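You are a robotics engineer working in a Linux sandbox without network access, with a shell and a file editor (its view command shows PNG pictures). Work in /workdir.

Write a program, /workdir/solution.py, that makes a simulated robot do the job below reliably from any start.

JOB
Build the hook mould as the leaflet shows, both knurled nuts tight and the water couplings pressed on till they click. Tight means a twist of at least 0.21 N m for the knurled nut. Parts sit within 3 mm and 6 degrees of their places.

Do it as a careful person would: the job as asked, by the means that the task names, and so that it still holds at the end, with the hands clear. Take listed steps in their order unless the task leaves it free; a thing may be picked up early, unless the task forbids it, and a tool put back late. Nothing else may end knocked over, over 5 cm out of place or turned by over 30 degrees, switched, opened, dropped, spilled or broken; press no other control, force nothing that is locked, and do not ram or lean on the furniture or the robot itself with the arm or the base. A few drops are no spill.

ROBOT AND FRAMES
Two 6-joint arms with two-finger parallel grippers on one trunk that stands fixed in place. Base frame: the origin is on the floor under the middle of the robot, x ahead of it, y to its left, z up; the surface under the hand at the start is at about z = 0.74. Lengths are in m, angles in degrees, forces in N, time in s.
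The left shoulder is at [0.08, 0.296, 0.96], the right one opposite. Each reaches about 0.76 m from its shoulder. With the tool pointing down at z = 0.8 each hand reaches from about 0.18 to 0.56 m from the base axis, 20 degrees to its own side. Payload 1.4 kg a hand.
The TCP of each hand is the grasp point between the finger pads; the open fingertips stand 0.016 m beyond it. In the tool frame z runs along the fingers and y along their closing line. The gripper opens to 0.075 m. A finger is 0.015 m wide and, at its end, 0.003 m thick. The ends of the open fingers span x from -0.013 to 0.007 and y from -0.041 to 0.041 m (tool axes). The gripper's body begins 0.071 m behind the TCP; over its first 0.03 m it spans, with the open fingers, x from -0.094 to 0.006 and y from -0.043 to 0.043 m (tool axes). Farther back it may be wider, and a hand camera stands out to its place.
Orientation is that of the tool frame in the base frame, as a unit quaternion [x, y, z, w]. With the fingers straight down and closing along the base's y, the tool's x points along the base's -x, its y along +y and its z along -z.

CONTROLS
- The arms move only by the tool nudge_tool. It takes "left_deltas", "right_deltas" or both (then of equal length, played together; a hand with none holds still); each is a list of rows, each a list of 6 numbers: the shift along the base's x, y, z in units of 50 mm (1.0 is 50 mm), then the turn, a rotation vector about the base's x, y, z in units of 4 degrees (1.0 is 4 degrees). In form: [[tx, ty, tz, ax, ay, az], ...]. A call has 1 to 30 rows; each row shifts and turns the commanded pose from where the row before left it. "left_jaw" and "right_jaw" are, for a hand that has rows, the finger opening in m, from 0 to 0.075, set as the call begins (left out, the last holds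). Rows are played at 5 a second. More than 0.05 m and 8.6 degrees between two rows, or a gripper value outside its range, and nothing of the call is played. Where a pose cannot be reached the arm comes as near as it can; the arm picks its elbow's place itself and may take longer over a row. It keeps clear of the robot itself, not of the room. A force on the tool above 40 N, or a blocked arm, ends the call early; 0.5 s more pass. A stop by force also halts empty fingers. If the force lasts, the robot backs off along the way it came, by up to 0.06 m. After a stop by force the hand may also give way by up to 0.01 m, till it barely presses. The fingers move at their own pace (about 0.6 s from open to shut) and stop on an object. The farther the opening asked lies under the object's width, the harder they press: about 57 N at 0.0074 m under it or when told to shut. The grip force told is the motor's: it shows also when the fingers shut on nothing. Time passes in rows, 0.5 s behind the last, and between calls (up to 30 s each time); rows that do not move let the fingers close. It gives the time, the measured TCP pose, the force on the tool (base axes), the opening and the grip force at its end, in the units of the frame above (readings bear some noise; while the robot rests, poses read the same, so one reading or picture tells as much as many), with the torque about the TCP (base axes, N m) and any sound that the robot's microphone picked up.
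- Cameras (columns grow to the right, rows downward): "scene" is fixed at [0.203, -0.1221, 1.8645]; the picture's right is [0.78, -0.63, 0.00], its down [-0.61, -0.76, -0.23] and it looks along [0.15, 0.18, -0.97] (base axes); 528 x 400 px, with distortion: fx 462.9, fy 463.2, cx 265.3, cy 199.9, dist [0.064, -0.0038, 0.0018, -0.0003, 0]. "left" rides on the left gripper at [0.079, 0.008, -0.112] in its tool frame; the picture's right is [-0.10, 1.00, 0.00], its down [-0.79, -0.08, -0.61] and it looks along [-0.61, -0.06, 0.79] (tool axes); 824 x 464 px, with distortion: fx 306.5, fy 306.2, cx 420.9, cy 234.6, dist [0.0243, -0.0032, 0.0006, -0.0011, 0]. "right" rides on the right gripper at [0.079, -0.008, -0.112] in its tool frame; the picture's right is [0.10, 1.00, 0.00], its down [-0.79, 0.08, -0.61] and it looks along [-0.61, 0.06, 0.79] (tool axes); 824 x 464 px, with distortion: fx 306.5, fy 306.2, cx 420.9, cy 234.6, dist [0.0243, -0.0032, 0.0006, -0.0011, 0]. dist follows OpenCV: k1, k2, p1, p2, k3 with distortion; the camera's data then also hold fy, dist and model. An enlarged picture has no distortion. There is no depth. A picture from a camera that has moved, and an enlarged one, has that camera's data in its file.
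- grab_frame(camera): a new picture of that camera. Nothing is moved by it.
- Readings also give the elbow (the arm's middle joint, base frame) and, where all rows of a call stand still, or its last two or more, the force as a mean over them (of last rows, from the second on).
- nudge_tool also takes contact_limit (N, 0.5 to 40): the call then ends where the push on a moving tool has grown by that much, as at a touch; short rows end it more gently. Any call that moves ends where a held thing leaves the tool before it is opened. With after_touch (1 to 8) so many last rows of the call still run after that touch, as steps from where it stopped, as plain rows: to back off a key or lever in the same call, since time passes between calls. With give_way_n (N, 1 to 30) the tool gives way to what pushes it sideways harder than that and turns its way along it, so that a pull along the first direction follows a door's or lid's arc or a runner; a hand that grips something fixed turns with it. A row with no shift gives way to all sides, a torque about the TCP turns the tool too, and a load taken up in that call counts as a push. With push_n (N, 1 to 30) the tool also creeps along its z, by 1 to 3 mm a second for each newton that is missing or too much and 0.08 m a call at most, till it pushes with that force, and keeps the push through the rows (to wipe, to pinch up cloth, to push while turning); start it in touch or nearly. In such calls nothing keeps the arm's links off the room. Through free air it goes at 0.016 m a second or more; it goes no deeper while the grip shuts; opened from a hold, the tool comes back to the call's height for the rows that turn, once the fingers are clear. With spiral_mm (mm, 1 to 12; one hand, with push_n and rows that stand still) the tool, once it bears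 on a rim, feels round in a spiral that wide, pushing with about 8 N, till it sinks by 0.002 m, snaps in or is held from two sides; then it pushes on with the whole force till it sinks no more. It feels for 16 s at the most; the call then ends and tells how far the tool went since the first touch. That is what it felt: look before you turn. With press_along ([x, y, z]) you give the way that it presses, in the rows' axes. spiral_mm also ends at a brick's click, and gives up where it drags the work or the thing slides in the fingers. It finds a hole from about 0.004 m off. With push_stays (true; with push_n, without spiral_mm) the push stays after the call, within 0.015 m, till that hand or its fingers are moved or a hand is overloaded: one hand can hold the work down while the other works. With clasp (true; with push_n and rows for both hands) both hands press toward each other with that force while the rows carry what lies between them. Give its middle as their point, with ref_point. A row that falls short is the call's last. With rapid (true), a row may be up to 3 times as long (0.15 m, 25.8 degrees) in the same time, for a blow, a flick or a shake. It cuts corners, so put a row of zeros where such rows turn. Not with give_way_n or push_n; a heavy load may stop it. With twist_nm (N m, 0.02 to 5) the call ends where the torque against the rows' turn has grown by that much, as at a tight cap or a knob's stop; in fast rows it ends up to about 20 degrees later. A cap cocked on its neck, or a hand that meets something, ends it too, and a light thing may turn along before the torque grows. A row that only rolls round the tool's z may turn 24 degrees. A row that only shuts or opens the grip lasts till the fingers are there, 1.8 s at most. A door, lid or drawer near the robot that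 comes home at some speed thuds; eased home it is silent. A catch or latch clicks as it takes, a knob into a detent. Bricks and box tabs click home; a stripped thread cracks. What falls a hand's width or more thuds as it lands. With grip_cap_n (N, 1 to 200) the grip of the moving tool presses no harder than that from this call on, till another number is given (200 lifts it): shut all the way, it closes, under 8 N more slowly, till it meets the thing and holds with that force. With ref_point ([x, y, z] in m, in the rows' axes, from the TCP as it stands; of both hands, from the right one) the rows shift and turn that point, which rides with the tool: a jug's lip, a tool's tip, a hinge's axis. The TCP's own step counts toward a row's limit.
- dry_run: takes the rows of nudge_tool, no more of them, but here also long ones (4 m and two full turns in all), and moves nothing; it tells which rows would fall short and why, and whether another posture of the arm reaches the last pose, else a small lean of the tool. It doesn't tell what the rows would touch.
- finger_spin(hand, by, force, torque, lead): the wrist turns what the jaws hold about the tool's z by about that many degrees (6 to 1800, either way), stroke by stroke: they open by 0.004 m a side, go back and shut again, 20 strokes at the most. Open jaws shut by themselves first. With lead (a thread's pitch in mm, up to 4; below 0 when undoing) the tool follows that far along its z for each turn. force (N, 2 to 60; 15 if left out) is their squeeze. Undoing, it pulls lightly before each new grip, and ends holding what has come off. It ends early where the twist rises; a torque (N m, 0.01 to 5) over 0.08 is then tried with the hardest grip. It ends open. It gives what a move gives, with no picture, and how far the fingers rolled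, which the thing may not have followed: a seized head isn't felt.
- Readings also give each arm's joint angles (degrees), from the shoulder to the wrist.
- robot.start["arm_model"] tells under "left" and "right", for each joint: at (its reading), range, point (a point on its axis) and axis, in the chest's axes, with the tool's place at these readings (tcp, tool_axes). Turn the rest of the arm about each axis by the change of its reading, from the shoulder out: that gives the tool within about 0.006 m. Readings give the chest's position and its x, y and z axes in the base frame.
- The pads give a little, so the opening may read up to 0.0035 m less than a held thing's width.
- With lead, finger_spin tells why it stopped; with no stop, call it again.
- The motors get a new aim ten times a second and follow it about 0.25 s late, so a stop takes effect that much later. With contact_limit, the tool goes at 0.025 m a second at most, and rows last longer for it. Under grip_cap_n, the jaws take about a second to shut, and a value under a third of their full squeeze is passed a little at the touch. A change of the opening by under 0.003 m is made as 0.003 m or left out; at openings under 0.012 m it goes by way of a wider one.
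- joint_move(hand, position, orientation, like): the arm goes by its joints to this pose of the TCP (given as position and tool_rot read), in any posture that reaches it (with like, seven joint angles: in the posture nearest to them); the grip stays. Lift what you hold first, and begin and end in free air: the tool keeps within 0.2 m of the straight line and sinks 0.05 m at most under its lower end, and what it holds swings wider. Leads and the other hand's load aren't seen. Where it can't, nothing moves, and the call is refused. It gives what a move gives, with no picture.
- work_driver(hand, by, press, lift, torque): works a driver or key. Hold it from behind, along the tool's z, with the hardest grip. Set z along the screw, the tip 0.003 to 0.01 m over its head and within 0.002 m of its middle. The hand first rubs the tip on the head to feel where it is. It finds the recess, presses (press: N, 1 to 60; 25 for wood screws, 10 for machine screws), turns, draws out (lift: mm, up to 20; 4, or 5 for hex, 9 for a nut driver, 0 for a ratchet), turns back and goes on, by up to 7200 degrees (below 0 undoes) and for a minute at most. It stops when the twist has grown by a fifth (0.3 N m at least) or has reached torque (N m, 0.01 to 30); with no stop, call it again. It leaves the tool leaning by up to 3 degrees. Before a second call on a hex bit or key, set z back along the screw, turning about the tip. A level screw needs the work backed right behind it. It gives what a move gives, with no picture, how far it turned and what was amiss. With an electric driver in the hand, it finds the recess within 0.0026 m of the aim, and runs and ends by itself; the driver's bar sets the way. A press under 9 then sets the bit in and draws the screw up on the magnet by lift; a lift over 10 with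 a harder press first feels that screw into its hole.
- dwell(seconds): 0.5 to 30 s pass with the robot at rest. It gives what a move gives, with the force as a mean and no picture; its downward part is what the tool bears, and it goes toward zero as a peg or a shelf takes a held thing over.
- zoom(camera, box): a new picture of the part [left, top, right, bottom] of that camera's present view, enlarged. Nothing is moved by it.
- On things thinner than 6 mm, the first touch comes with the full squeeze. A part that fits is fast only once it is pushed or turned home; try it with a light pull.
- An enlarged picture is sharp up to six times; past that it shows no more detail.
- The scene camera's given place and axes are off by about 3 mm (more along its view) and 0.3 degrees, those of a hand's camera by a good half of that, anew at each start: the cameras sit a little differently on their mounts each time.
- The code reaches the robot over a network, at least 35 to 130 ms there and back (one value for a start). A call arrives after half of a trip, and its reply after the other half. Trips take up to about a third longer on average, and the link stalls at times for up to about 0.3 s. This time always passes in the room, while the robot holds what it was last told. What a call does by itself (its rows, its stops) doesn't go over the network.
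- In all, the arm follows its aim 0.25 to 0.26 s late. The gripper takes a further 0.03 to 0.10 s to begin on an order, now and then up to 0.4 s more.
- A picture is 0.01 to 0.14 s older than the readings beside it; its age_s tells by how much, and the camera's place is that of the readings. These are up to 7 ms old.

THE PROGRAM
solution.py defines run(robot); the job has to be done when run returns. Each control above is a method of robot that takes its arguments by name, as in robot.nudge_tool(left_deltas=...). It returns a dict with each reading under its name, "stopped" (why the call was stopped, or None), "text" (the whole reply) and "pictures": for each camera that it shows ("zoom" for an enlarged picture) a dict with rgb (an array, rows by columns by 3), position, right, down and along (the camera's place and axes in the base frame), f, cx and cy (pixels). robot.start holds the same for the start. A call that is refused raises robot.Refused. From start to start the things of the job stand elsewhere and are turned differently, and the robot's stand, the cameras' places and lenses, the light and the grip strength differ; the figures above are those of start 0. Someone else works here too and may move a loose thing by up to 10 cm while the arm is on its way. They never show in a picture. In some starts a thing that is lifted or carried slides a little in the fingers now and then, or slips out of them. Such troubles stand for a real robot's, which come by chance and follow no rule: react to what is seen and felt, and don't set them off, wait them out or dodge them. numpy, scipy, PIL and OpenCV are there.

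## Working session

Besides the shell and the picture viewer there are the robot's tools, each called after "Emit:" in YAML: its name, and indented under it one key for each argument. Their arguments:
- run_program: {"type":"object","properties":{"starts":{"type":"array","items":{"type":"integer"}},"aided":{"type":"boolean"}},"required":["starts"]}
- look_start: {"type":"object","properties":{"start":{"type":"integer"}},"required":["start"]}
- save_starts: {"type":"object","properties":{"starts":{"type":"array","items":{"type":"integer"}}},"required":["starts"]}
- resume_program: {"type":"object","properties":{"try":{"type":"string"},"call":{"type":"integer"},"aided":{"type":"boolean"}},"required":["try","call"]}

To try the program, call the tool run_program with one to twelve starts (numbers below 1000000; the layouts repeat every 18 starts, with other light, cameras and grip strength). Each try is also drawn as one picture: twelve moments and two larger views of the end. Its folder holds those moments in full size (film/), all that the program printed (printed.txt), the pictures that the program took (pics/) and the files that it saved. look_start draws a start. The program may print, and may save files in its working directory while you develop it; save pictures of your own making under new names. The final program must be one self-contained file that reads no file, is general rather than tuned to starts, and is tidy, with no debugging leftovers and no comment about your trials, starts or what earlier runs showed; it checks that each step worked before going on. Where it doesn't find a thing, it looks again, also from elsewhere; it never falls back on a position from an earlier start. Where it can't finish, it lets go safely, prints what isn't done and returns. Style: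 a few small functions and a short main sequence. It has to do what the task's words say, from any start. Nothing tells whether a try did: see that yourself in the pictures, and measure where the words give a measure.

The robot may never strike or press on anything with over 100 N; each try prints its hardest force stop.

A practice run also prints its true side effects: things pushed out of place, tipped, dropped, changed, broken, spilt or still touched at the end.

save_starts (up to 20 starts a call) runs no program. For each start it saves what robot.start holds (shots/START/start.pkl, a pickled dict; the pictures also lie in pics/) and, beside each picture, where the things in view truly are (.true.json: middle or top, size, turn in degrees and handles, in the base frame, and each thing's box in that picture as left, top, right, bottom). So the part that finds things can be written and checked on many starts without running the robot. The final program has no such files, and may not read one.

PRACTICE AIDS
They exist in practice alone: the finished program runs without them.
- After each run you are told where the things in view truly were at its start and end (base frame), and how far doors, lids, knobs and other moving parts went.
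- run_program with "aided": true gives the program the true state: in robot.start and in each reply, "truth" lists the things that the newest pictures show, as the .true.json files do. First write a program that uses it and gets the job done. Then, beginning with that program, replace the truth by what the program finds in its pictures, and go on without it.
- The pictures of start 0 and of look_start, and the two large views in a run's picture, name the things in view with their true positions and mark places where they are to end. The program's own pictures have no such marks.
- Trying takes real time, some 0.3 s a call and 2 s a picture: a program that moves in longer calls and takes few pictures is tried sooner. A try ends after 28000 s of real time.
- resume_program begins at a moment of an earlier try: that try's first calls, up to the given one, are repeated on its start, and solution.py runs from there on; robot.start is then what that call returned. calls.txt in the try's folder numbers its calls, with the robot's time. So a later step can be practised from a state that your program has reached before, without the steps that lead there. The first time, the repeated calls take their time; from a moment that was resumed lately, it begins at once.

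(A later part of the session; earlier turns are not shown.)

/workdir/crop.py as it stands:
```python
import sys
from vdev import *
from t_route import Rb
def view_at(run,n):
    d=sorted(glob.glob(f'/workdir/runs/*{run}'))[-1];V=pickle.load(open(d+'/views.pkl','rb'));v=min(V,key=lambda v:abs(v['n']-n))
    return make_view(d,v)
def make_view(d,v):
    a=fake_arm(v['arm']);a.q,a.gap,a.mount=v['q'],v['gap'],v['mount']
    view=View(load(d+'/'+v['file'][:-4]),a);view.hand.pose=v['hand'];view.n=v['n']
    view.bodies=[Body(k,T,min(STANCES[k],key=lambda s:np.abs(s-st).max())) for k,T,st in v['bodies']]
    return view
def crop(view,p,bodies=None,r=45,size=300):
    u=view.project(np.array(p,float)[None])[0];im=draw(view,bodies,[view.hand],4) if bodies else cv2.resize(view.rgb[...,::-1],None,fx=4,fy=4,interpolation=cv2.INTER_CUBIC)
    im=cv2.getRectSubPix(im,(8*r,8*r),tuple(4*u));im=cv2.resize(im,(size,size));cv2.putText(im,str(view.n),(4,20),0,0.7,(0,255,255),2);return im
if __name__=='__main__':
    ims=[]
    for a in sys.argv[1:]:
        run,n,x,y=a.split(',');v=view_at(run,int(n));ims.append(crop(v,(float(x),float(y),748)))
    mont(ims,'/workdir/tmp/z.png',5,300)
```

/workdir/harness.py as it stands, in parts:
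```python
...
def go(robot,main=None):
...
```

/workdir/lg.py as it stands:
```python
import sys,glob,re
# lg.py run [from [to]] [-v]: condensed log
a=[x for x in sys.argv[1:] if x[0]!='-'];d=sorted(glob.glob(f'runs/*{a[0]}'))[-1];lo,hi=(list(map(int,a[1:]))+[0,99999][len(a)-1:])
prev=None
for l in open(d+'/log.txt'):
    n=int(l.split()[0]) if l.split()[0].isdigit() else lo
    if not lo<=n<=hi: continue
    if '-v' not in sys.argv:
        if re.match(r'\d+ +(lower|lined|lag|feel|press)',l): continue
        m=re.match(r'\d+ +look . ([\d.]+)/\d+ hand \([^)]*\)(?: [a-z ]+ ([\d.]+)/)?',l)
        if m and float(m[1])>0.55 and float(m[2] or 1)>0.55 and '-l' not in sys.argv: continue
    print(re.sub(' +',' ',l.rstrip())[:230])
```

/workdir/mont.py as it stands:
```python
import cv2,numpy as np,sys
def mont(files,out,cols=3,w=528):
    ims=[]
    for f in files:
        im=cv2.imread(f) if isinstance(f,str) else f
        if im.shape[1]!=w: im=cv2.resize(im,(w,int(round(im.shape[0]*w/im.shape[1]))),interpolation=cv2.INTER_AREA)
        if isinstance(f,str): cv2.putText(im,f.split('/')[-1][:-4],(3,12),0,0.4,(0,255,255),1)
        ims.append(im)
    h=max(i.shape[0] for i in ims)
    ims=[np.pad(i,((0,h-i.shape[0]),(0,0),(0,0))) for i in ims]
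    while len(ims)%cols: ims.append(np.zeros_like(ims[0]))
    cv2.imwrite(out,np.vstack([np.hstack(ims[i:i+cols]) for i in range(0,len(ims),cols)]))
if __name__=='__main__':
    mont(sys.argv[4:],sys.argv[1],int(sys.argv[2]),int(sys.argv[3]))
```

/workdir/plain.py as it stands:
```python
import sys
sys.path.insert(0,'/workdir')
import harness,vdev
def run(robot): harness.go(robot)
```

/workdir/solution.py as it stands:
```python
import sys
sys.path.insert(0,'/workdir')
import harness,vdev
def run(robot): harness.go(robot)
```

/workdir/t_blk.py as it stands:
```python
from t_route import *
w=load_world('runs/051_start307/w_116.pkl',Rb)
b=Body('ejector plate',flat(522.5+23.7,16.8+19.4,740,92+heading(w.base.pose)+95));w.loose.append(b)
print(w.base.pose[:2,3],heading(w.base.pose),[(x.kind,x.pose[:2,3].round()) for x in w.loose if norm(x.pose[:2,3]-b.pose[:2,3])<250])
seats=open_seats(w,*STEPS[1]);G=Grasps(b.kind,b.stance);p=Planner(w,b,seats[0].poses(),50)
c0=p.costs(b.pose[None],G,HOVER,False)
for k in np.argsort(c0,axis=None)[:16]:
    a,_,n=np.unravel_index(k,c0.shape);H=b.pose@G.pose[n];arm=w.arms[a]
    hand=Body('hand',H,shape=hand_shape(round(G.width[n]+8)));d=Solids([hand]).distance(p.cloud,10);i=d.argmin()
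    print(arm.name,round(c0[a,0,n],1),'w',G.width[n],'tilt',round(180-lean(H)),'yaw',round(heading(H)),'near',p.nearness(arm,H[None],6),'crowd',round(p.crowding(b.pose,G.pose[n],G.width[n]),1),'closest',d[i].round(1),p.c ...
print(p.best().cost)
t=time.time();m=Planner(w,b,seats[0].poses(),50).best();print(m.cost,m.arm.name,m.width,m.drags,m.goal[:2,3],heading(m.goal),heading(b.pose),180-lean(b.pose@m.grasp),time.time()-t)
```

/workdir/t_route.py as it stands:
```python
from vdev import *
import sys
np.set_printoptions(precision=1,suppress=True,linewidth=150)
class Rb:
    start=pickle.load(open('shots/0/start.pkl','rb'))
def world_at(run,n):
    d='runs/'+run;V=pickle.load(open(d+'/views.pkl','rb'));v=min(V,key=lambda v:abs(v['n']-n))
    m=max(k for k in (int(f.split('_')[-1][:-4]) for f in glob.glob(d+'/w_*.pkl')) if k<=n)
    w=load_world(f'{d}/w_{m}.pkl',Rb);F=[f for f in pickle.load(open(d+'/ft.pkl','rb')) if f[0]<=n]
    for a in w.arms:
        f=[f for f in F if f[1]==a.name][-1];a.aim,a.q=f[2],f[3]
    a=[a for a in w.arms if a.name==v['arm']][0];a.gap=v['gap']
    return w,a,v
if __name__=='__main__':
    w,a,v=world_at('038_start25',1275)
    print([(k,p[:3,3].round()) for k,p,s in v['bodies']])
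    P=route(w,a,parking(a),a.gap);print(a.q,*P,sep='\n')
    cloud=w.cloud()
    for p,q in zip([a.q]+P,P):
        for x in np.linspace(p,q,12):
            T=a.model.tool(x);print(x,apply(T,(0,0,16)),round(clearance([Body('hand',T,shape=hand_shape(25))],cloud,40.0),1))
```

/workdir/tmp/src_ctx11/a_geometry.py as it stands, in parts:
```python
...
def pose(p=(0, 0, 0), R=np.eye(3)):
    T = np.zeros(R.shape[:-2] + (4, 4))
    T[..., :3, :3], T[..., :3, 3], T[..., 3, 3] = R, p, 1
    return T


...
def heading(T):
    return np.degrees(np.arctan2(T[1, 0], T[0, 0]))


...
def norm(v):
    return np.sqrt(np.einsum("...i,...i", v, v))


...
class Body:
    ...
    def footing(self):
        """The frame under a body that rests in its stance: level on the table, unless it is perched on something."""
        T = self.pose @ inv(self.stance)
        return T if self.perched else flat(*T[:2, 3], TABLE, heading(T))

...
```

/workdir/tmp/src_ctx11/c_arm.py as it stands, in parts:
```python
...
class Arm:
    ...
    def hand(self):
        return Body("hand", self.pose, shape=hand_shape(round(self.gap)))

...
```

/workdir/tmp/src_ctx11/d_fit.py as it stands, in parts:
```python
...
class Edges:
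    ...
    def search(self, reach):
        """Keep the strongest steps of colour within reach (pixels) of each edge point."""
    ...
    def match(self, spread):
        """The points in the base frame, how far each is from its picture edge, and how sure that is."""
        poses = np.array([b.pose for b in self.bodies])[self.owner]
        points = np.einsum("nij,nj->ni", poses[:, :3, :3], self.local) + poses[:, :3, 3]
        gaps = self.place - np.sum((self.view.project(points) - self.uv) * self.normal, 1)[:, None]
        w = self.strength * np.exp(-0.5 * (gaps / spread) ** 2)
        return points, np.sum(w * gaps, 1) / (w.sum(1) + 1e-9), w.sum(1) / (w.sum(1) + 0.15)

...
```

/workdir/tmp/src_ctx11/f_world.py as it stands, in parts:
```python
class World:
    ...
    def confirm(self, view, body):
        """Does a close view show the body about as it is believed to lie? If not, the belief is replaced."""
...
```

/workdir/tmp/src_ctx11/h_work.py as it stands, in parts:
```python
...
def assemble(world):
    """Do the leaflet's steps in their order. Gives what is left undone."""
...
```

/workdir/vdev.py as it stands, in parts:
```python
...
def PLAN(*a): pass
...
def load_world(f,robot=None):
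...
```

```bash
cd /workdir && sed -i "s/+95));w.loose.append(b)/+95),STANCES['ejector plate'][0]);w.loose.append(b)/" t_blk.py && python t_blk.py | tail -3; python lg.py 051_start307 105 130 | head -50; cat rs.py; cat harness.py
```

```text
right 1.7 w 4 tilt 48 yaw -152 near [6.] crowd inf closest -11 [ 399.6 -103.7  805.2]
26.777233639183418
27.08324622283409 left 4 True [501.4  28.7] -99.33416313537886 -91.58763017407318 30.0 1.5205209255218506
105 ended 1.50
109 astray 0.41 0.70 (-0.1 4.4 -0.5 -0.1 -0.4 -0.3)
109 seated 0.80 0.77 (-0.0 0.7 0.3 -0.7 -0.4 -0.6)
109 MARK ejector plate t=152 cpu=20
109 PLAN left ejector plate (522.5 16.8) cost 12.40 w 50 tilt 30 to (295.4 215.0) stage 0>0 tilt 30
111 look l 0.64/826 hand (-3.2 5.9 1.4 -0.3 -0.0 0.0) ejector plate 0.17/148 true(23.7 19.4 -0.5 -0.1 0.0) ejector plate:0.17
111 PRINT the ejector plate is not where it was
114 MARK ejector plate t=162 cpu=21
114 PRINT there is no way to take the ejector plate
114 MARK ejector plate t=162 cpu=21
116 PRINT there is no way to take the ejector plate
116 MARK ejector plate t=167 cpu=22
118 PRINT there is no way to take the ejector plate
118 MARK ejector plate t=170 cpu=22
120 PRINT there is no way to take the ejector plate
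120 MARK ejector plate t=173 cpu=23
122 PRINT there is no way to take the ejector plate
122 MARK ejector plate t=175 cpu=23
124 PRINT there is no way to take the ejector plate
124 MARK ejector plate t=178 cpu=24
126 PRINT there is no way to take the ejector plate
126 MARK ejector plate t=181 cpu=25
128 PRINT there is no way to take the ejector plate
128 MARK ejector plate t=184 cpu=25
130 PRINT there is no way to take the ejector plate
130 MARK ejector plate t=187 cpu=26
import sys
sys.path.insert(0,'/workdir')
import harness,vdev
from vdev import *
def main(w):
    for k in w.fallen:
        if k in w.lost_at and k not in w.dropped: w.dropped[k]=pose(w.lost_at[k],w.base.pose[:3,:3])
    vdev.STOP='spring'
    vdev.assemble(w)
def run(robot): harness.CAP=420; harness.go(robot,main)
from vdev import *
import vdev
CAP=2100
class Counted:
    def __init__(s,robot): s.robot,s.n,s.start,s.Refused,s.time,s.truth=robot,0,robot.start,robot.Refused,0,[]
    def __getattr__(s,name):
        def call(**k):
            if s.n>CAP: raise SystemExit('call cap')
            r=getattr(s.robot,name)(**k);s.n+=1
            s.time=r.get('time_s',s.time)
            if r.get('truth') is not None and name=='grab_frame': s.truth=r['truth']
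            if 'heard' in r['text']: log('keys',[k for k in r if not k.startswith(('left','right'))],r.get('heard'))
            if r.get('stopped') or 'short' in r['text'] or 'heard' in r['text'] or name not in('nudge_tool','grab_frame'): log('  !',name,r.get('stopped'),brief(r['text']))
            return r
        return call
def brief(t): return ' | '.join(l for l in t.split('\n') if not l.startswith(('left_','right_','chest','time_s','stop','left joints','right joints')))[:300]
def fmt(x): return f'{x:.2f}' if isinstance(x,float) else '('+' '.join(f'{v:.1f}' for v in x)+')' if isinstance(x,(tuple,np.ndarray)) else str(x)
def log(*a): print(R.n,*map(fmt,a),file=LOG,flush=True)
def true_pose(w,b):
    T=R.truth['things'] if isinstance(R.truth,dict) else R.truth
    if not T: return ''
    base=[t for t in T if t['name']=='mould base'];B=getattr(w,'tb',None)
    if base: B=w.tb=flat(base[0]['centre'][0]*1e3,base[0]['centre'][1]*1e3,TABLE,base[0]['yaw'])
    if B is None: return ''
    G=min((w.base.pose@flat(0,0,0,a)@inv(B) for a in (0,180)),key=lambda G:abs(heading(G)))
    c=apply(b.pose,(0,0,{'cover plate':22,'ejector plate':55,'bush':30}.get(b.kind,b.shape.high[2])/2));L=[(apply(G,np.array(t['centre'])*1e3)-c,t) for t in T if NAMES.get(t['name'])==b.kind]
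    if not L: return ''
    d,t=min(L,key=lambda x:norm(x[0]));return 'true'+fmt(np.r_[d,(t['yaw']+heading(G)-heading(b.pose)+90)%180-90 if TURNS[b.kind] else 0,t['tilt']-lean(b.pose)])
def seen(w,view,bodies,res,share):
    b=view.arm.held or getattr(w,'focus',None);a=view.arm
    log('  look',a.name[0],f'{share:.2f}/{sum(res.seen.values()):.0f}','hand',to_twist(inv(a.model.tool(view.q))@view.hand.pose),*([b.kind,f'{res.share[b]:.2f}/{res.seen[b]:.0f}',true_pose(w,b)] if b in bodies else []),*[f'{x.kind}:{res.share[x]:.2f}' for x in bodies if res.share[x]<0.45 and res.seen[x]>10])
    VIEWS.append(dict(n=R.n,arm=a.name,q=view.q,gap=a.gap,mount=a.mount,hand=view.hand.pose,held=a.held and bodies.index(a.held),bodies=[(x.kind,x.pose,x.stance) for x in bodies],file=getattr(view,'file',None)))
    cv2.imwrite(f'ov/{R.n:04d}.jpg',draw(view,bodies,[view.hand],2))
def mark(w,k):
    save_world(w,f'w_{R.n}.pkl');log('MARK',k,f't={R.time:.0f} cpu={time.process_time():.0f}')
def plan(w,m):
    w.focus=m.body;H=m.body.pose@m.grasp
    log('PLAN',m.arm.name,m.body.kind,m.body.pose[:2,3],'cost',float(m.cost),'w',m.width,'tilt',round(180-lean(H)),'to',m.goal[:2,3],f'stage {lean(m.body.stance):.0f}>{lean(m.stance):.0f}' if m.stance is not None else '', 'tilt',round(180-lean(m.goal@m.grasp)))
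def call(a):
    FT.append((R.n,a.name,a.aim.copy(),a.q.copy(),a.reply[a.name+'_ft_force'],a.reply[a.name+'_moment'],a.held and a.held.kind))
    if np.abs(a.aim-a.q).max()>5: log('  lag',a.aim-a.q,a.q)
FT=[];VIEWS=[]
_look=Arm.look
def look(a,*k):
    v=_look(a,*k);v.file=max(glob.glob('pics/*.png'),key=lambda f:int(os.path.basename(f).split('_')[0]));return v
Arm.look=look
def go(robot,main=None):
    global R,LOG
    R=Counted(robot);LOG=open('log.txt','w');os.makedirs('ov',exist_ok=True)
    vdev.NOTE,vdev.SEEN,vdev.MARK,vdev.PLAN,vdev.CALL=log,seen,mark,plan,call
    vdev.print=lambda *a:(log('PRINT',*a),print(R.n,*a))
    try:
        if robot.start.get('time_s',1)>0:
            f=open('/workdir/tmp/resume.txt').read().strip()
            R.n=int(f[:-4].split('_')[-1]);log('resume',f);w=load_world('/workdir/'+f,R)
            (main or vdev.assemble)(w)
        else: vdev.run(R)
    except SystemExit: log('PRINT call cap')
    finally: log('rss',__import__('resource').getrusage(0).ru_maxrss//1024);pickle.dump(FT,open('ft.pkl','wb'));pickle.dump(VIEWS,open('views.pkl','wb'));log('END cpu',time.process_time())
```

```bash
cd /workdir && cat > rs.py <<'E'
import sys
sys.path.insert(0,'/workdir')
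import harness,vdev
from vdev import *
def main(w):
    vdev.STOP='spring'
    vdev.assemble(w)
def run(robot): harness.CAP=420; harness.go(robot,main)
E
echo runs/051_start307/w_114.pkl > tmp/resume.txt; cp rs.py solution.py; cat t_conf.py; grep -n "^113\|^114\|^115" runs/051_start307/calls.txt | cut -c1-150
```

```text
from crop import *
import vdev
def FOUND(view,kind,share,seen,colour,bare,body): print('    ',kind,f'stance {lean(body.stance):.0f} perched {body.perched} share {share:.2f} seen {seen:.0f} colour {colour:.2f} bare {bare:.2f}',body.pose[:3,3],round(heading(body.footing())))
vdev.FOUND=FOUND
ims=[]
for a in sys.argv[1:]:
    run,n,kind,*xy=a.split(',');v=view_at(run,int(n));bs=[b for b in v.bodies if b.kind==kind]
    b=min(bs,key=lambda b:norm(b.pose[:3,3]-v.hand.pose[:3,3]));known=[x for x in v.bodies if x is not b]+[v.hand];un=unexplained(v,known)
    print(run,v.n,b.pose[:3,3],'merit',merit(v,un,Body(b.kind,b.pose,b.stance),known,.17))
    im=draw(v,v.bodies,[v.hand],2)[120:680,440:1240];ims+=[im.copy(),cv2.resize(PAL[un],None,fx=2,fy=2,interpolation=0)[120:680,440:1240].copy()]
mont(ims,'tmp/z.png',4,420)
113:113 160.8 s nudge_tool
114:114 162.2 s nudge_tool
115:115 167.4 s nudge_tool
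```

Emit:
resume_program:
  try: "051_start307"
  call: 114
  aided: true

```text
start 307: the program ran to its end; ended at 301 s after 96 calls; force stops 0; side effects: none; picture: runs/052_start307/film.png
truly, at the start (base frame, m): mould base middle [0.439, -0.015, 0.789], turned -95.0 degrees; spacer block middle [0.4, 0.449, 0.755], turned -134.0 degrees; return spring middle [0.412, 0.286, 0.75], turned -44.0 degrees; spacer block middle [0.439, -0.194, 0.755], turned 106.0 degrees; return spring middle [0.677, -0.195, 0.75], turned 56.0 degrees; ejector plate middle [0.55, 0.011, 0.767], turned 92.0 degrees; pocket plate middle [0.633, 0.108, 0.748], turned 92.0 degrees; cavity insert middle [0.72, 0.298, 0.748], turned 53.0 degrees; cavity insert middle [0.547, 0.162, 0.748], turned 167.0 degrees; cavity insert middle [0.325, 0.07, 0.748], turned -134.0 degrees; cavity insert middle [0.403, -0.33, 0.748], turned -70.0 degrees; runner bar middle [0.662, -0.092, 0.748], turned -29.0 degrees; cover plate middle [0.569, -0.216, 0.751], turned -88.0 degrees; sprue bush middle [0.287, -0.17, 0.755], turned 112.0 degrees; locating ring middle [0.322, -0.352, 0.745], turned 91.0 degrees; knurled nut middle [0.655, 0.338, 0.747], turned -168.0 degrees
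truly, at the end (base frame, m): mould base middle [0.439, -0.015, 0.789], turned -95.0 degrees; spacer block middle [0.448, 0.09, 0.771], turned -96.0 degrees; return spring middle [0.412, 0.286, 0.75], turned -44.0 degrees; spacer block middle [0.431, -0.121, 0.771], turned 85.0 degrees; return spring middle [0.677, -0.195, 0.75], turned 56.0 degrees; ejector plate middle [0.439, -0.016, 0.783], turned 85.0 degrees; pocket plate middle [0.633, 0.108, 0.748], turned 92.0 degrees; cavity insert middle [0.72, 0.298, 0.748], turned 53.0 degrees; cavity insert middle [0.547, 0.162, 0.748], turned 167.0 degrees; cavity insert middle [0.325, 0.07, 0.748], turned -134.0 degrees; cavity insert middle [0.403, -0.33, 0.748], turned -70.0 degrees; runner bar middle [0.662, -0.092, 0.748], turned -29.0 degrees; cover plate middle [0.569, -0.216, 0.751], turned -88.0 degrees; sprue bush middle [0.287, -0.17, 0.755], turned 112.0 degrees; locating ring middle [0.322, -0.352, 0.745], turned 91.0 degrees; knurled nut middle [0.655, 0.338, 0.747], turned -168.0 degrees
```

```bash
cd /workdir && cp plain.py solution.py && python lg.py 052_start307 | head -70
```

```text
114 resume runs/051_start307/w_114.pkl
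114 MARK ejector plate t=0 cpu=0
117 PLAN left ejector plate (546.9 35.3) cost 26.89 w 4 tilt 30 to (514.2 18.8) stage 0>0 tilt 30
135 MARK ejector plate t=203 cpu=4
135 PLAN left ejector plate (520.0 23.8) cost 9.63 w 50 tilt 40 to (391.8 220.5) stage 0>0 tilt 40
148 astray 0.44 0.62 (-1.8 -0.7 -3.9 0.2 0.2 -0.2)
157 astray 0.35 0.64 (-2.3 -0.1 -3.3 0.2 -0.3 -0.1)
157 MARK ejector plate t=230 cpu=8
157 PLAN left ejector plate (404.6 217.6) cost 2.92 w 50 tilt 20 to (410.6 -2.4) tilt 20
171 look l 0.38/732 hand (-0.7 0.7 -0.4 -0.2 -0.1 0.1) ejector plate 0.71/213 true(9.4 0.8 10.4 -0.1 2.3) base:0.09 spacer:0.20 cover plate:0.16 insert:0.39 insert:0.28 runner bar:0.23 spring:0.06 pocket plate:0.11 bush:0.24
171 look l 0.38/731 hand (-0.4 1.4 -1.3 -0.3 -0.2 -0.1) ejector plate 0.71/214 true(9.4 0.7 10.3 -0.1 2.3) base:0.10 spacer:0.23 cover plate:0.15 insert:0.39 insert:0.26 runner bar:0.23 spring:0.06 pocket plate:0.12 bush:0.25
177 look l 0.51/698 hand (-0.8 2.0 0.2 0.1 1.0 -0.3) ejector plate 0.70/214 true(1.9 5.9 -3.4 -0.3 -1.0) wooden block:0.32 insert:0.35 spring:0.23 pocket plate:0.36
194 rub 0.80 1.15 22.52
204 ended 0.50
210 seated 0.74 0.54 (-0.2 0.1 -0.0 -0.7 -0.2 -0.0)
210 MARK spring t=301 cpu=11
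210 rss 154
210 END cpu 10.74
```

```bash
cd /workdir && python lg.py 051_start310 535 560 | head -30; sed -n 1,40p crop.py
```

```text
540 MARK cover plate t=799 cpu=72
540 PLAN left cover plate (348.1 -155.8) cost 1.76 w 56.00 tilt 20 to (510.1 97.3) tilt 20
543 look l 0.59/273 hand (0.1 1.1 -0.9 -0.1 -0.0 -0.1) cover plate 0.46/128 true(-1.9 -67.2 0.0 -0.8 0.0)
545 look l 0.57/261 hand (0.2 0.8 -0.5 -0.1 -0.0 -0.1) cover plate 0.43/137 true(-1.9 -67.2 0.0 -0.8 0.0) cover plate:0.43
550 look l 0.54/264 hand (0.4 -0.2 0.3 0.0 0.1 0.0) cover plate 0.35/137 true(-2.9 -67.2 0.0 0.2 0.0) cover plate:0.35
555 look l 0.58/555 hand (1.1 0.8 -2.3 -0.2 0.1 0.1) cover plate 0.13/136 true(-1.8 -70.0 1.3 0.3 0.4) cover plate:0.13
558 look l 0.38/258 hand (-0.1 -0.3 -0.7 -0.0 0.0 0.0) cover plate 0.10/136 true(-3.7 -72.1 -1.2 -0.2 0.6) cover plate:0.10
558 look l 0.38/257 hand (-1.4 0.2 -3.9 -0.5 0.5 0.6) cover plate 0.10/136 true(-3.7 -72.1 -1.2 -0.2 0.6) cover plate:0.10
import sys
from vdev import *
from t_route import Rb
def view_at(run,n):
    d=sorted(glob.glob(f'/workdir/runs/*{run}'))[-1];V=pickle.load(open(d+'/views.pkl','rb'));v=min(V,key=lambda v:abs(v['n']-n))
    return make_view(d,v)
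def make_view(d,v):
    a=fake_arm(v['arm']);a.q,a.gap,a.mount=v['q'],v['gap'],v['mount']
    view=View(load(d+'/'+v['file'][:-4]),a);view.hand.pose=v['hand'];view.n=v['n']
    view.bodies=[Body(k,T,min(STANCES[k],key=lambda s:np.abs(s-st).max())) for k,T,st in v['bodies']]
    return view
def crop(view,p,bodies=None,r=45,size=300):
    u=view.project(np.array(p,float)[None])[0];im=draw(view,bodies,[view.hand],4) if bodies else cv2.resize(view.rgb[...,::-1],None,fx=4,fy=4,interpolation=cv2.INTER_CUBIC)
    im=cv2.getRectSubPix(im,(8*r,8*r),tuple(4*u));im=cv2.resize(im,(size,size));cv2.putText(im,str(view.n),(4,20),0,0.7,(0,255,255),2);return im
if __name__=='__main__':
    ims=[]
    for a in sys.argv[1:]:
        run,n,x,y=a.split(',');v=view_at(run,int(n));ims.append(crop(v,(float(x),float(y),748)))
    mont(ims,'/workdir/tmp/z.png',5,300)
```

```bash
cd /workdir && cat > t_conf2.py <<'E'
from crop import *
import vdev
def FOUND(view,kind,share,seen,colour,bare,body): 
    if '-v' in sys.argv: print('    ',kind,f'share {share:.2f} seen {seen:.0f} colour {colour:.2f} bare {bare:.2f}',body.pose[:3,3],round(heading(body.footing())))
vdev.FOUND=FOUND
import re
def test(run,n,kind):
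    d='runs/'+run
    m=max(k for k in (int(f.split('_')[-1][:-4]) for f in glob.glob(d+'/w_*.pkl')) if k<=n)
    w=load_world(f'{d}/w_{m}.pkl',Rb);v=view_at(run,n)
    b=min((b for b in w.loose if b.kind==kind),key=lambda b:norm(b.pose[:3,3]-v.hand.pose[:3,3]))
    vb=min((x for x in v.bodies if x.kind==kind),key=lambda x:norm(x.pose[:3,3]-b.pose[:3,3]));b.pose=vb.pose
    return w,v,b
if __name__=='__main__':
    for a in sys.argv[1:]:
        if a=='-v':continue
        run,n,kind,share=a.split(',');w,v,b=test(run,int(n),kind);b.share=float(share);p=b.pose[:3,3].copy()
        t=time.time();ok=w.confirm(v,b);print(a,ok,p,[x.pose[:3,3] for x in w.loose if x.kind==kind],round(time.time()-t,1))
E
python t_conf2.py "051_start310,543,cover plate,0.46" -v
# gather all first looks at plates with share < 0.6
python - <<'E'
import glob,re
out=[]
for f in sorted(glob.glob('/workdir/runs/05[01]_*/log.txt')):
    L=open(f).read().split('\n')
    for i,l in enumerate(L):
        if ' PLAN ' in l and re.search('plate|ring |bush|runner',l) and 'spring' not in l:
            for k in L[i+1:i+8]:
                m=re.match(r'(\d+) +look . [\d.]+/\d+ hand \(.*?\) ([a-z ]+) ([\d.]+)/\d+ (true\(.*?\))?',k)
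                if m:
                    if float(m[3])<0.6: out.append(f"{f.split('/')[-2]},{m[1]},{m[2]},{m[3]}|{m[4]}")
                    break
print('\n'.join(out));open('/workdir/tmp/lows.txt','w').write('\n'.join(o.split('|')[0] for o in out))
E
```

```text
     cover plate share 0.81 seen 188 colour 0.94 bare 0.69 [ 347.5 -228.4  739.9] 89
     cover plate share 0.56 seen 185 colour 0.95 bare 0.76 [ 347.4 -233.3  739.8] 89
     cover plate share 0.47 seen 181 colour 0.87 bare 0.64 [ 347.6 -221.8  739.9] 89
     cover plate share 0.50 seen 148 colour 0.84 bare 0.65 [ 347.7 -215.2  740. ] 89
     cover plate share 0.46 seen 128 colour 0.68 bare 0.59 [ 348.3 -158.5  739.9] -91
051_start310,543,cover plate,0.46 False [ 348.3 -158.2  740. ] [array([ 347.5, -228.4,  739.9])] 0.1
050_start272,1045,bush,0.49|true(0.7 -2.4 0.0 0.0 0.0)
050_start273,109,ejector plate,0.14|true(-15.7 39.8 -0.5 0.2 0.0)
050_start274,1010,bush,0.59|true(-2.8 1.4 0.0 0.0 0.0)
050_start275,942,bush,0.53|true(-1.3 0.9 0.0 0.0 0.0)
050_start277,567,cover plate,0.13|true(21.5 13.7 0.0 -22.2 0.0)
050_start279,112,ejector plate,0.08|true(23.7 15.9 -0.5 -0.2 0.0)
050_start279,965,bush,0.55|true(4.1 2.2 0.0 0.0 0.0)
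050_start280,426,pocket plate,0.54|true(4.4 -1.2 0.0 -2.0 0.0)
050_start280,1180,bush,0.57|true(1.4 0.9 0.0 0.0 0.0)
050_start284,270,pocket plate,0.48|true(4.5 5.6 0.0 -1.5 0.0)
050_start284,1021,bush,0.35|true(3.3 3.6 0.0 0.0 0.0)
050_start284,1046,bush,0.28|true(-8.8 -3.2 0.0 0.0 0.0)
050_start284,1060,bush,0.30|true(0.5 2.6 -0.0 0.0 0.0)
050_start285,640,cover plate,0.52|true(-1.4 -2.2 0.0 -0.6 0.0)
050_start285,656,cover plate,0.18|true(17.4 5.1 0.0 -16.5 0.0)
050_start287,121,ejector plate,0.16|true(17.7 56.7 -0.5 -1.0 0.0)
050_start287,921,bush,0.57|true(0.2 1.9 0.0 0.0 0.0)
050_start289,657,runner bar,0.57|true(0.3 0.8 0.2 0.9 0.0)
050_start289,744,cover plate,0.12|true(-8.6 12.0 0.0 16.6 0.0)
050_start289,1120,bush,0.54|true(1.2 -0.8 0.0 0.0 0.0)
051_start306,245,pocket plate,0.47|true(-2.2 -2.3 0.0 2.4 0.0)
051_start307,111,ejector plate,0.17|true(23.7 19.4 -0.5 -0.1 0.0)
051_start308,1180,bush,0.47|true(-0.4 -4.4 0.0 0.0 0.0)
051_start310,514,cover plate,0.30|true(-2.4 -2.9 0.0 -1.4 0.0)
051_start310,543,cover plate,0.46|true(-1.9 -67.2 0.0 -0.8 0.0)
051_start310,624,cover plate,0.46|true(-1.6 -67.1 0.0 0.1 0.0)
051_start310,715,cover plate,0.38|true(-1.8 -67.7 0.0 -0.1 0.0)
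051_start312,272,pocket plate,0.48|true(2.8 -2.9 0.0 0.4 0.0)
051_start316,618,cover plate,0.44|true(-3.1 1.9 0.0 -0.5 0.0)
051_start319,559,runner bar,0.49|true(2.5 6.3 0.2 1.7 0.0)
051_start319,932,bush,0.54|true(-1.5 -1.5 0.0 0.0 0.0)
051_start322,943,bush,0.49|true(0.8 1.4 0.0 0.0 0.0)
051_start322,987,bush,0.45|true(2.6 0.8 0.0 0.0 0.0)
```

```bash
cd /workdir && mapfile -t A < tmp/lows.txt && python t_conf2.py "${A[@]}"; cat t_plan.py
```

```text
050_start272,1045,bush,0.49 True [321.9 142.8 740. ] [array([321.9, 142.8, 740. ])] 0.1
050_start273,109,ejector plate,0.14 False [498.1 -79.1 740. ] [array([482.3, -36.1, 739.8])] 0.2
050_start274,1010,bush,0.59 True [ 440.  -236.2  740. ] [array([ 440. , -236.2,  740. ])] 0.1
050_start275,942,bush,0.53 True [ 428.8 -135.1  740. ] [array([ 428.8, -135.1,  740. ])] 0.1
050_start277,567,cover plate,0.13 False [ 545.5 -306.9  740. ] [array([ 566.2, -295.5,  740.2])] 0.1
050_start279,112,ejector plate,0.08 False [539.7 -10.7 740. ] [] 0.1
050_start279,965,bush,0.55 True [231.5 127.9 740. ] [array([231.5, 127.9, 740. ])] 0.1
050_start280,426,pocket plate,0.54 True [609.8 229.1 740. ] [array([611.3, 230.4, 740. ])] 0.1
050_start280,1180,bush,0.57 True [399.7  21.1 740. ] [array([399.7,  21.1, 740. ])] 0.1
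050_start284,270,pocket plate,0.48 False [690.3 330.9 740. ] [array([730.3, 325.8, 739.8])] 0.1
from vdev import *
for i in map(int,sys.argv[1:]):
    w=load_world(f"tmp/world{i}.pkl");t=time.time();out=[]
    for step in STEPS:
        for _ in range(12):
            seats=open_seats(w,*step)
            if not seats or not any(b.kind==step[0] for b in w.loose): break
            m,seat=choose(w,seats);b=m.body
            out.append(f"{b.kind[:3]}{m.arm.name[0].upper()}{m.cost:.0f}/{round(180-lean(b.pose@m.grasp))}"+('' if m.stance is None else 'D>' if m.drags else '>')+('h' if 'plate' in b.kind and m.width not in(50,56) else ''))
            if not np.isfinite(m.cost): m.stance=None;out[-1]+=str(b.pose[:2,3].round())
            b.pose=m.goal
            if m.stance is None: w.loose.remove(b);w.built[b]=seat
            else: b.stance=m.stance
    print(i,f'{time.time()-t:.0f}s',*out)Traceback (most recent call last):
  File "/workdir/t_conf2.py", line 18, in <module>
    t=time.time();ok=w.confirm(v,b);print(a,ok,p,[x.pose[:3,3] for x in w.loose if x.kind==kind],round(time.time()-t,1))
                     ~~~~~~~~~^^^^^
  File "/workdir/src/f_world.py", line 164, in confirm
    best = self.find(view, lookalikes(body.kind), None if doubtful else body.footing()[:3, 3], body)
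  File "/workdir/src/f_world.py", line 129, in find
    guesses += beneath(view, kind, T)
               ~~~~~~~^^^^^^^^^^^^^^^
  File "/workdir/src/e_find.py", line 151, in beneath
    poses = np.array([raised(T, -depth) for depth in np.arange(0, max(T[2, 3] - TABLE - 12, 1), 1.5)])
                                                                      ~^^^^^^
IndexError: too many indices for array: array is 1-dimensional, but 2 were indexed
```

```bash
cd /workdir && sed -i "s/    b=min((b for b in w.loose/    w.dropped={k:([x] if isinstance(x,np.ndarray) else x) for k,x in w.dropped.items()}\n    b=min((b for b in w.loose/" t_conf2.py && mapfile -t A < tmp/lows.txt && python t_conf2.py "${A[@]:10}"; python t_conf2.py -v "050_start284,270,pocket plate,0.48" "050_start279,112,ejector plate,0.08"; python lg.py 050_start284 266 300 -v | head -20; python sh.py 050_start284 270 -f; cat src/e_find.py
```

```text
050_start284,1021,bush,0.35 True [ 351.4 -210.7  751. ] [array([ 353.4, -207.9,  751. ])] 0.6
050_start284,1046,bush,0.28 True [ 363.4 -202.1  751. ] [array([ 353.4, -206.5,  751. ])] 0.6
     pocket plate share 0.69 seen 434 colour 0.81 bare 0.55 [691.7 335.5 739.8] 166
     pocket plate share 0.57 seen 437 colour 0.65 bare 0.81 [730.3 325.8 739.8] 166
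     pocket plate share 0.38 seen 441 colour 0.80 bare 0.56 [702.9 332.7 740. ] 166
     pocket plate share 0.40 seen 440 colour 0.65 bare 0.73 [729.6 326.4 740. ] 169
     pocket plate share 0.49 seen 436 colour 0.74 bare 0.51 [690.5 331.3 739.9] 167
050_start284,270,pocket plate,0.48 True [690.3 330.9 740. ] [array([691.7, 335.5, 740. ])] 0.2
     ejector plate share 0.76 seen 187 colour 0.47 bare 0.59 [564.1   6.1 739.9] 92
     ejector plate share 0.76 seen 188 colour 0.47 bare 0.59 [564.1   6.1 739.9] 92
     ejector plate share 0.48 seen 152 colour 0.50 bare 0.58 [564.8 -15.5 739.9] 92
     ejector plate share 0.63 seen 183 colour 0.48 bare 0.59 [564.1   4.6 739.9] 92
     ejector plate share 0.06 seen 166 colour 0.20 bare 0.49 [539.1 -10.8 740. ] 92
050_start279,112,ejector plate,0.08 False [539.7 -10.7 740. ] [] 0.1
267 look r 0.71/697 hand (-2.1 1.6 1.0 -0.0 0.1 -0.4) spring 0.74/43 true(-0.3 0.4 -0.3 0.0 -2.9)
267 seated 0.74 1.41 (-0.4 0.2 0.9 -1.6 -2.4 -0.0)
267 MARK pocket plate t=411 cpu=47
267 PLAN left pocket plate (689.1 329.4) cost 6.19 w 56 tilt 40 to (456.2 22.9) tilt 40
270 look l 0.47/435 hand (-1.0 -1.1 -0.4 0.2 -0.1 -0.1) pocket plate 0.48/435 true(4.5 5.6 0.0 -1.5 0.0)
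272 look l 0.43/482 hand (-0.6 -0.8 0.1 0.2 -0.1 -0.0) pocket plate 0.44/482 true(4.5 5.6 0.0 -1.5 0.0) pocket plate:0.44
272 look l 0.66/477 hand (-0.9 -3.6 -0.1 0.2 -0.1 -0.6) pocket plate 0.67/477 true(3.7 5.0 0.0 -0.8 0.0)
277 look l 0.61/456 hand (-0.3 0.0 0.5 -0.1 -0.1 0.1) pocket plate 0.63/456 true(3.4 1.9 0.0 -0.8 0.0)
283 feel 0.63 [np.float64(0.57)] (-0.3 0.1 0.3 0.3 -1.4 -0.0)
283 look l 0.64/601 hand (1.4 -0.0 0.1 -0.1 0.6 0.1) pocket plate 0.63/463 true(1.0 1.7 0.5 -0.4 0.1)
286 feel 0.61 [np.float64(0.66)] (0.1 0.0 -0.2 0.1 -0.3 0.0)
286 look l 0.64/592 hand (0.7 0.7 -0.4 -0.1 0.1 -0.1) pocket plate 0.66/463 true(1.7 2.0 -0.9 -0.8 0.7)
286 lined 62.50 (0.6 61.9)
291 feel 0.66 [np.float64(0.66)] (0.0 0.0 -0.0 0.0 -0.0 -0.0)
291 look l 0.65/602 hand (-0.6 -0.3 0.3 0.0 0.1 0.1) pocket plate 0.66/463 true(0.5 0.4 -0.3 -0.2 0.8)
291 lined 54.50 (1.1 55.3)
299 feel 0.66 [np.float64(0.68)] (-0.1 0.0 0.0 -0.0 -0.1 -0.0)
299 look l 0.67/602 hand (0.0 -0.0 -0.2 -0.0 0.1 0.0) pocket plate 0.68/463 true(0.8 1.6 -0.6 0.1 -0.2)
299 lined 54.50 (1.0 52.6)
# ---------------------------------------------------------------- finding things

GRID = np.stack(np.meshgrid(np.arange(140, 820, 5), np.arange(-640, 640, 5), TABLE), -1)[:, :, 0]


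def cells(points):
    """The columns and rows of GRID at which points lie."""
    return (points[..., :2] - GRID[0, 0, :2]) / 5


def heights(points):
    """For each cell of GRID, how high above the table the points reach there."""
    found = np.zeros(GRID.shape[:2], np.float32)
    column, row = cells(points).round().clip(0, np.array(found.shape[::-1]) - 1).astype(int).T
    np.maximum.at(found, (row, column), np.maximum(points[:, 2] - TABLE, 0.1))
    return found


def freedom(body, sigma):
    """How far a body may be off, in the axes of its footing, if its place is known to sigma."""
    spin = 30 * sigma / body.shape.high[0] ** 0.9
    tipping = np.array([0, 0, sigma, sigma, min(spin, sigma), 0])
    return np.array([sigma, sigma, 0.15, 0.15, 0.15, spin]) + body.perched * tipping


def resting(body, sigma, eye=None):
    """Expect a body to rest within sigma of where it is; its size says little on its distance from eye."""
    doubt = np.diag(freedom(body, sigma)) ** 2
    if eye is not None and not body.perched:
        ray = apply(inv(body.footing()), eye) * 0.15 / body.shape.high[1]
        doubt[:3, :3] += np.outer(ray, ray)
    return Hint(body, doubt, body.footing() @ body.stance, axes=inv(body.stance))


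def agreement(view, directions, poses, points, steps):
    """How well some edges lie on the picture's edges, for each of many poses."""
    uv = view.project(apply(poses, points))
    x, y = np.moveaxis(view.project(apply(poses, points + 0.2 * steps)) - uv, -1, 0)
    found = sample(directions, uv)
    return np.mean((found[..., 0] * (x * x - y * y) + found[..., 1] * 2 * x * y) / (x * x + y * y + 0.01), 1)


def align(view, bodies, others, frame, covariance):
    """The shift of some bodies, within a wide doubt in the frame's axes, that best lays them on the picture."""
    edges = Edges(view, bodies, Solids([*bodies, *others]))
    pick, twists = some(len(edges.uv), 300), np.zeros((30, 6))
    points, steps = apply(inv(frame), edges.points[pick]), edges.steps[pick] @ frame[:3, :3]
    for blur, scale in ((6, 1.3), (4, 0.6), (3, 0.3), (2, 0.15), (1.2, 0.07)) if len(pick) else ():
        twists = np.repeat(twists, 30, 0) + scale * RANDOM.multivariate_normal(np.zeros(6), covariance, 900)
        score = agreement(view, view.directions(blur), frame @ from_twists(twists), points, steps)
        twists = twists[np.argsort(-score)[:30]]
    return frame @ from_twist(twists[0]) @ inv(frame)


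def unexplained(view, bodies):
    """The picture's tints, without its border and what known bodies account for."""
    tints = view.tints.copy()
    tints[[0, -1]] = tints[:, [0, -1]] = UNSEEN
    for own in {b.shape.colours for b in bodies}:
        covered = np.zeros_like(tints)
        for points in [apply(b.pose, corners) for b in bodies if b.shape.colours == own for corners in b.shape.corners]:
            if apply(inv(view.camera), points)[:, 2].min() > 20:
                outline = cv2.convexHull(view.project(points).round().astype(np.int32))
                cv2.polylines(cv2.fillConvexPoly(covered, outline, 1), [outline], True, 1, 3)
        tints[(covered > 0) & np.isin(tints, (BARE, GREY, *own))] = UNSEEN
    return tints


def tints_at(view, tints, points):
    u, v = np.moveaxis(view.project(points).round().clip(0, view.size - 1).astype(int), -1, 0)
    return tints[v, u]


def open_table(view):
    """Which cells of GRID are not part of something big that is no table, like the floor or the leaflet."""
    foreign = np.uint8(tints_at(view, view.tints, GRID) != BARE)
    return cv2.dilate(cv2.erode(foreign, np.ones((21, 21))), np.ones((23, 23))) == 0


def likeness(view, tints, shape, stance, poses, count):
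    """For each footing: the share of the shape that shows its tints, and of its surroundings that is table."""
    skin = apply(stance, shape.skin)
    mirrors = (shape.tints == GREY) & (skin[:, 2] < np.percentile(skin[:, 2], 65) - 0.1)
    pick = np.flatnonzero((shape.tints != UNSEEN) & ~mirrors)
    pick = pick[some(len(pick), count)]
    middle, half = (skin.max(0) + skin.min(0)) / 2, np.ptp(skin, axis=0) / 2
    inner = middle + (skin[pick] - middle) * np.maximum(1 - 2 / half, 0.7)
    a = np.linspace(0, 2 * np.pi, count // 2, endpoint=False)
    around = (middle + (half + 9) * (1.3 * np.c_[np.cos(a), np.sin(a), 0 * a]).clip(-1, 1)) * (1, 1, 0)
    on, off = (tints_at(view, tints, apply(poses, p)) for p in (inner, around))
    alike = 0.5 * (on == shape.tints[pick]) + 0.5 * np.isin(on, shape.tints[pick]) + 0.4 * (on == UNSEEN)
    return np.mean(alike, 1), np.mean((off == BARE) + 0.5 * (off == UNSEEN), 1)


def footings(places):
    """Poses from rows of a position and three angles."""
    return pose(places[:, :3], Rotation.from_euler("xyz", places[:, 3:], degrees=True).as_matrix())


def perch(places, skin, relief):
    """Those places on the table where a skin meets the relief, lifted and tipped till it rests there."""
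    under = skin[skin[:, 2] < np.ptp(skin[:, 2]) / 6]
    under = under[some(len(under), 80)]
    lift = sample(relief, cells(apply(footings(places), under))) - under[:, 2]
    places, lift = places[lift.max(1) > 3], lift[lift.max(1) > 3]
    steps = np.array([(a, b) for a in (0, -1, 1) for b in (0, -1, 1)])
    for size in (0.27, 0.18, 0.09, 0.045, 0.02):
        step = size * steps[np.argmin([(lift - under[:, :2] @ s).max(1) for s in size * steps], 0)]
        lift -= step @ under[:, :2].T
        places[:, 3:5] += np.degrees(step[:, ::-1]) * (1, -1)
    places[:, 2] += lift.max(1)
    return places


def candidates(view, tints, kind, stance, around=None, relief=None):
    """The few places on the table, or on a relief, where a thing of this kind would best explain the picture."""
    shape, above, perched = SHAPES[kind], 1e3 * stance[2, :3], relief is not None
    near = view.near(GRID, 1.9) if around is None else norm(GRID[..., :2] - around[:2]) < 25
    skin = apply(stance, shape.skin)
    tops = GRID + np.multiply.outer(np.percentile(skin[:, 2], 65) + (relief if perched else 0), (0, 0, 1))
    alike = np.isin(tints_at(view, tints, tops), shape.colours)
    seeds = GRID[near & (cv2.dilate(np.uint8(alike), np.ones((5, 5))) > 0 if perched else alike & open_table(view))]
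    period = TURNS[kind] if lean(stance) < 1 else 360
    places = np.repeat(np.c_[seeds, 0 * seeds][some(len(seeds), 1000)], 12 if period else 1, 0)
    places[:, 5] = RANDOM.uniform(0, period, len(places))
    if perched and len(places):
        places = perch(places, skin, relief)
    points, steps = shape.edges(above)
    pick = np.flatnonzero(~Solids([Body(kind, np.eye(4))]).hide(above, points))
    pick = pick[some(len(pick), 80)]
    points, steps = apply(stance, points[pick]), steps[pick] @ stance[:3, :3].T
    wander = np.array([4, 4, 3 * perched, 3 * perched, 2 * perched, min(300 / shape.high[0], 15, period)])
    for blur, keep, scale in ((0, 60, 1), (2.5, 30, 0.5), (1.5, 12, 0.25), (1.0, 4, 0)):
        if not len(places):
            return []
        poses = footings(places)
        colour, bare = likeness(view, tints, shape, stance, poses, 48 if blur else 24)
        score = colour + 0.7 * bare
        if blur:
            score += 1.5 * blur * agreement(view, view.directions(blur), poses, points, steps)
        best = distinct(places, np.where((colour > 0.4) & (bare > 0.3), score, -1), 3 * wander * max(scale, 0.5), keep)
        places = np.repeat(best, 25 if scale else 1, 0)
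        places += scale * wander * RANDOM.normal(size=places.shape)
    poses = footings(places)
    reversed_too = np.r_[poses, poses[:2 * (period == 360)] @ flat(0, 0, 0, 180)]
    return [Body(kind, T @ stance, stance, perched=perched) for T in reversed_too]


def beneath(view, kind, T):
    """The best guess for a part that went straight down from the pose T, as it does on a post or in a pocket."""
    poses = np.array([raised(T, -depth) for depth in np.arange(0, max(T[2, 3] - TABLE - 12, 1), 1.5)])
    body = Body(kind, poses[len(poses) // 2])
    edges = Edges(view, [body], Solids([body]))
    if lean(T) > 20 or len(edges.uv) < 20:
        return []
    score = agreement(view, view.directions(2), poses, edges.local, edges.steps @ T[:3, :3])
    return [Body(kind, poses[score.argmax()], UPRIGHT, perched=True)]


def distinct(places, score, apart, count):
    """The best places, no two of them alike."""
    chosen = []
    while len(chosen) < count and score.max() > 0:
        chosen.append(places[score.argmax()])
        score = np.where(np.all(np.abs(places - chosen[-1]) <= apart, 1), -1, score)
    return np.reshape(chosen, (-1, 6))


def barbed(view, tints, body):
    """Is there brass right next to a blue part? That tells a coupling from a spring."""
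    disc = np.array([(x, y, 0) for x in range(-20, 21) for y in range(-20, 21) if x * x + y * y < 400])
    disc = apply(body.pose, (0, 0, 9)) + disc @ view.camera[:3, :3].T
    found, reddish = tints_at(view, tints, disc), cv2.dilate(np.uint8(view.tints == RED), np.ones((7, 7)))
    return np.sum((found == BRASS) > tints_at(view, reddish, disc)) > 0.08 * np.sum(found == BLUE)


def evidence(view, bodies, others):
    """How far the picture bears out the edges that some bodies should show."""
    result = fit([view], bodies, [], others, (2,))
    return sum((result.share[b] - 0.45) * result.seen[b] for b in bodies)


def merit(view, tints, body, known, lenience=0.0):
    """Fit a guessed body to the picture. Gives how well it explains it, or 0 if that is not good enough."""
    result = fit([view], [body], [resting(body, 3)], known, reaches=(4, 2))
    body.share, seen = result.share[body], result.seen[body]
    (colour,), (bare,) = likeness(view, tints, body.shape, body.stance, body.footing()[None], 100)
    FOUND(view, body.kind, body.share, seen, colour, bare, body)  #D
    if body.shape.tint == BLUE:
        good = body.share > 0.42 - lenience / 2 and barbed(view, tints, body) == (body.kind == "coupling")
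    else:
        crowded = 0 if body.perched else 0.5 * max(0.7 - bare, 0)
        good = body.share > (0.48 if body.kind == "bush" else 0.55) - lenience + crowded
        if lenience and body.share > 0.68:  # glare can hide the colour of a thing, but not its edges
            colour = max(colour, 0.6)
    good = good and seen > 0.08 * (1 + body.perched) * len(body.shape.points)
    if good and body.perched:
        near = [b for b in known if b.kind != "hand"]
        others = [b for b in known if b not in near]
        good = evidence(view, [body, *near], others) > evidence(view, near, others) + (0.12 - lenience) * seen
        colour = max(colour, 0.65 * (colour > 0.37 and body.shape.tint == GREY))
    good = good and colour > 0.6 - lenience
    return (body.share + colour - 0.9) * seen ** 0.5 * (1 - 0.08 * body.perched) if good else 0


def find_base(view):
    """The base in a picture from an arm that is not yet calibrated: (merit, hand's pose seen from the base)."""
    start, prior, found = view.hand.pose, view.arm.model.expect(view.q), [(0, None)]
    for base in candidates(view, unexplained(view, [view.hand]), "base", np.eye(4)):
        swing = carry_twist(inv(base.pose) @ start) * (5, 5, 6, 2.5, 2.5, 1.5)
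        view.hand.pose = inv(align(view, [base], [view.hand], start, swing @ swing.T)) @ start
        result = fit([view], [base], [Hint(view.hand, prior, start), resting(base, 20)], [view.hand], reaches=(5, 3, 2))
        found.append(((result.share[base] - 0.5) * result.seen[base], inv(base.pose) @ view.hand.pose))
        view.hand.pose = start
    return max(found, key=lambda f: f[0])

Traceback (most recent call last):
  File "/workdir/t_conf2.py", line 18, in <module>
    run,n,kind,share=a.split(',');w,v,b=test(run,int(n),kind);b.share=float(share);p=b.pose[:3,3].copy()
                                        ~~~~^^^^^^^^^^^^^^^^^
  File "/workdir/t_conf2.py", line 12, in test
    b=min((b for b in w.loose if b.kind==kind),key=lambda b:norm(b.pose[:3,3]-v.hand.pose[:3,3]))
ValueError: min() iterable argument is empty
```

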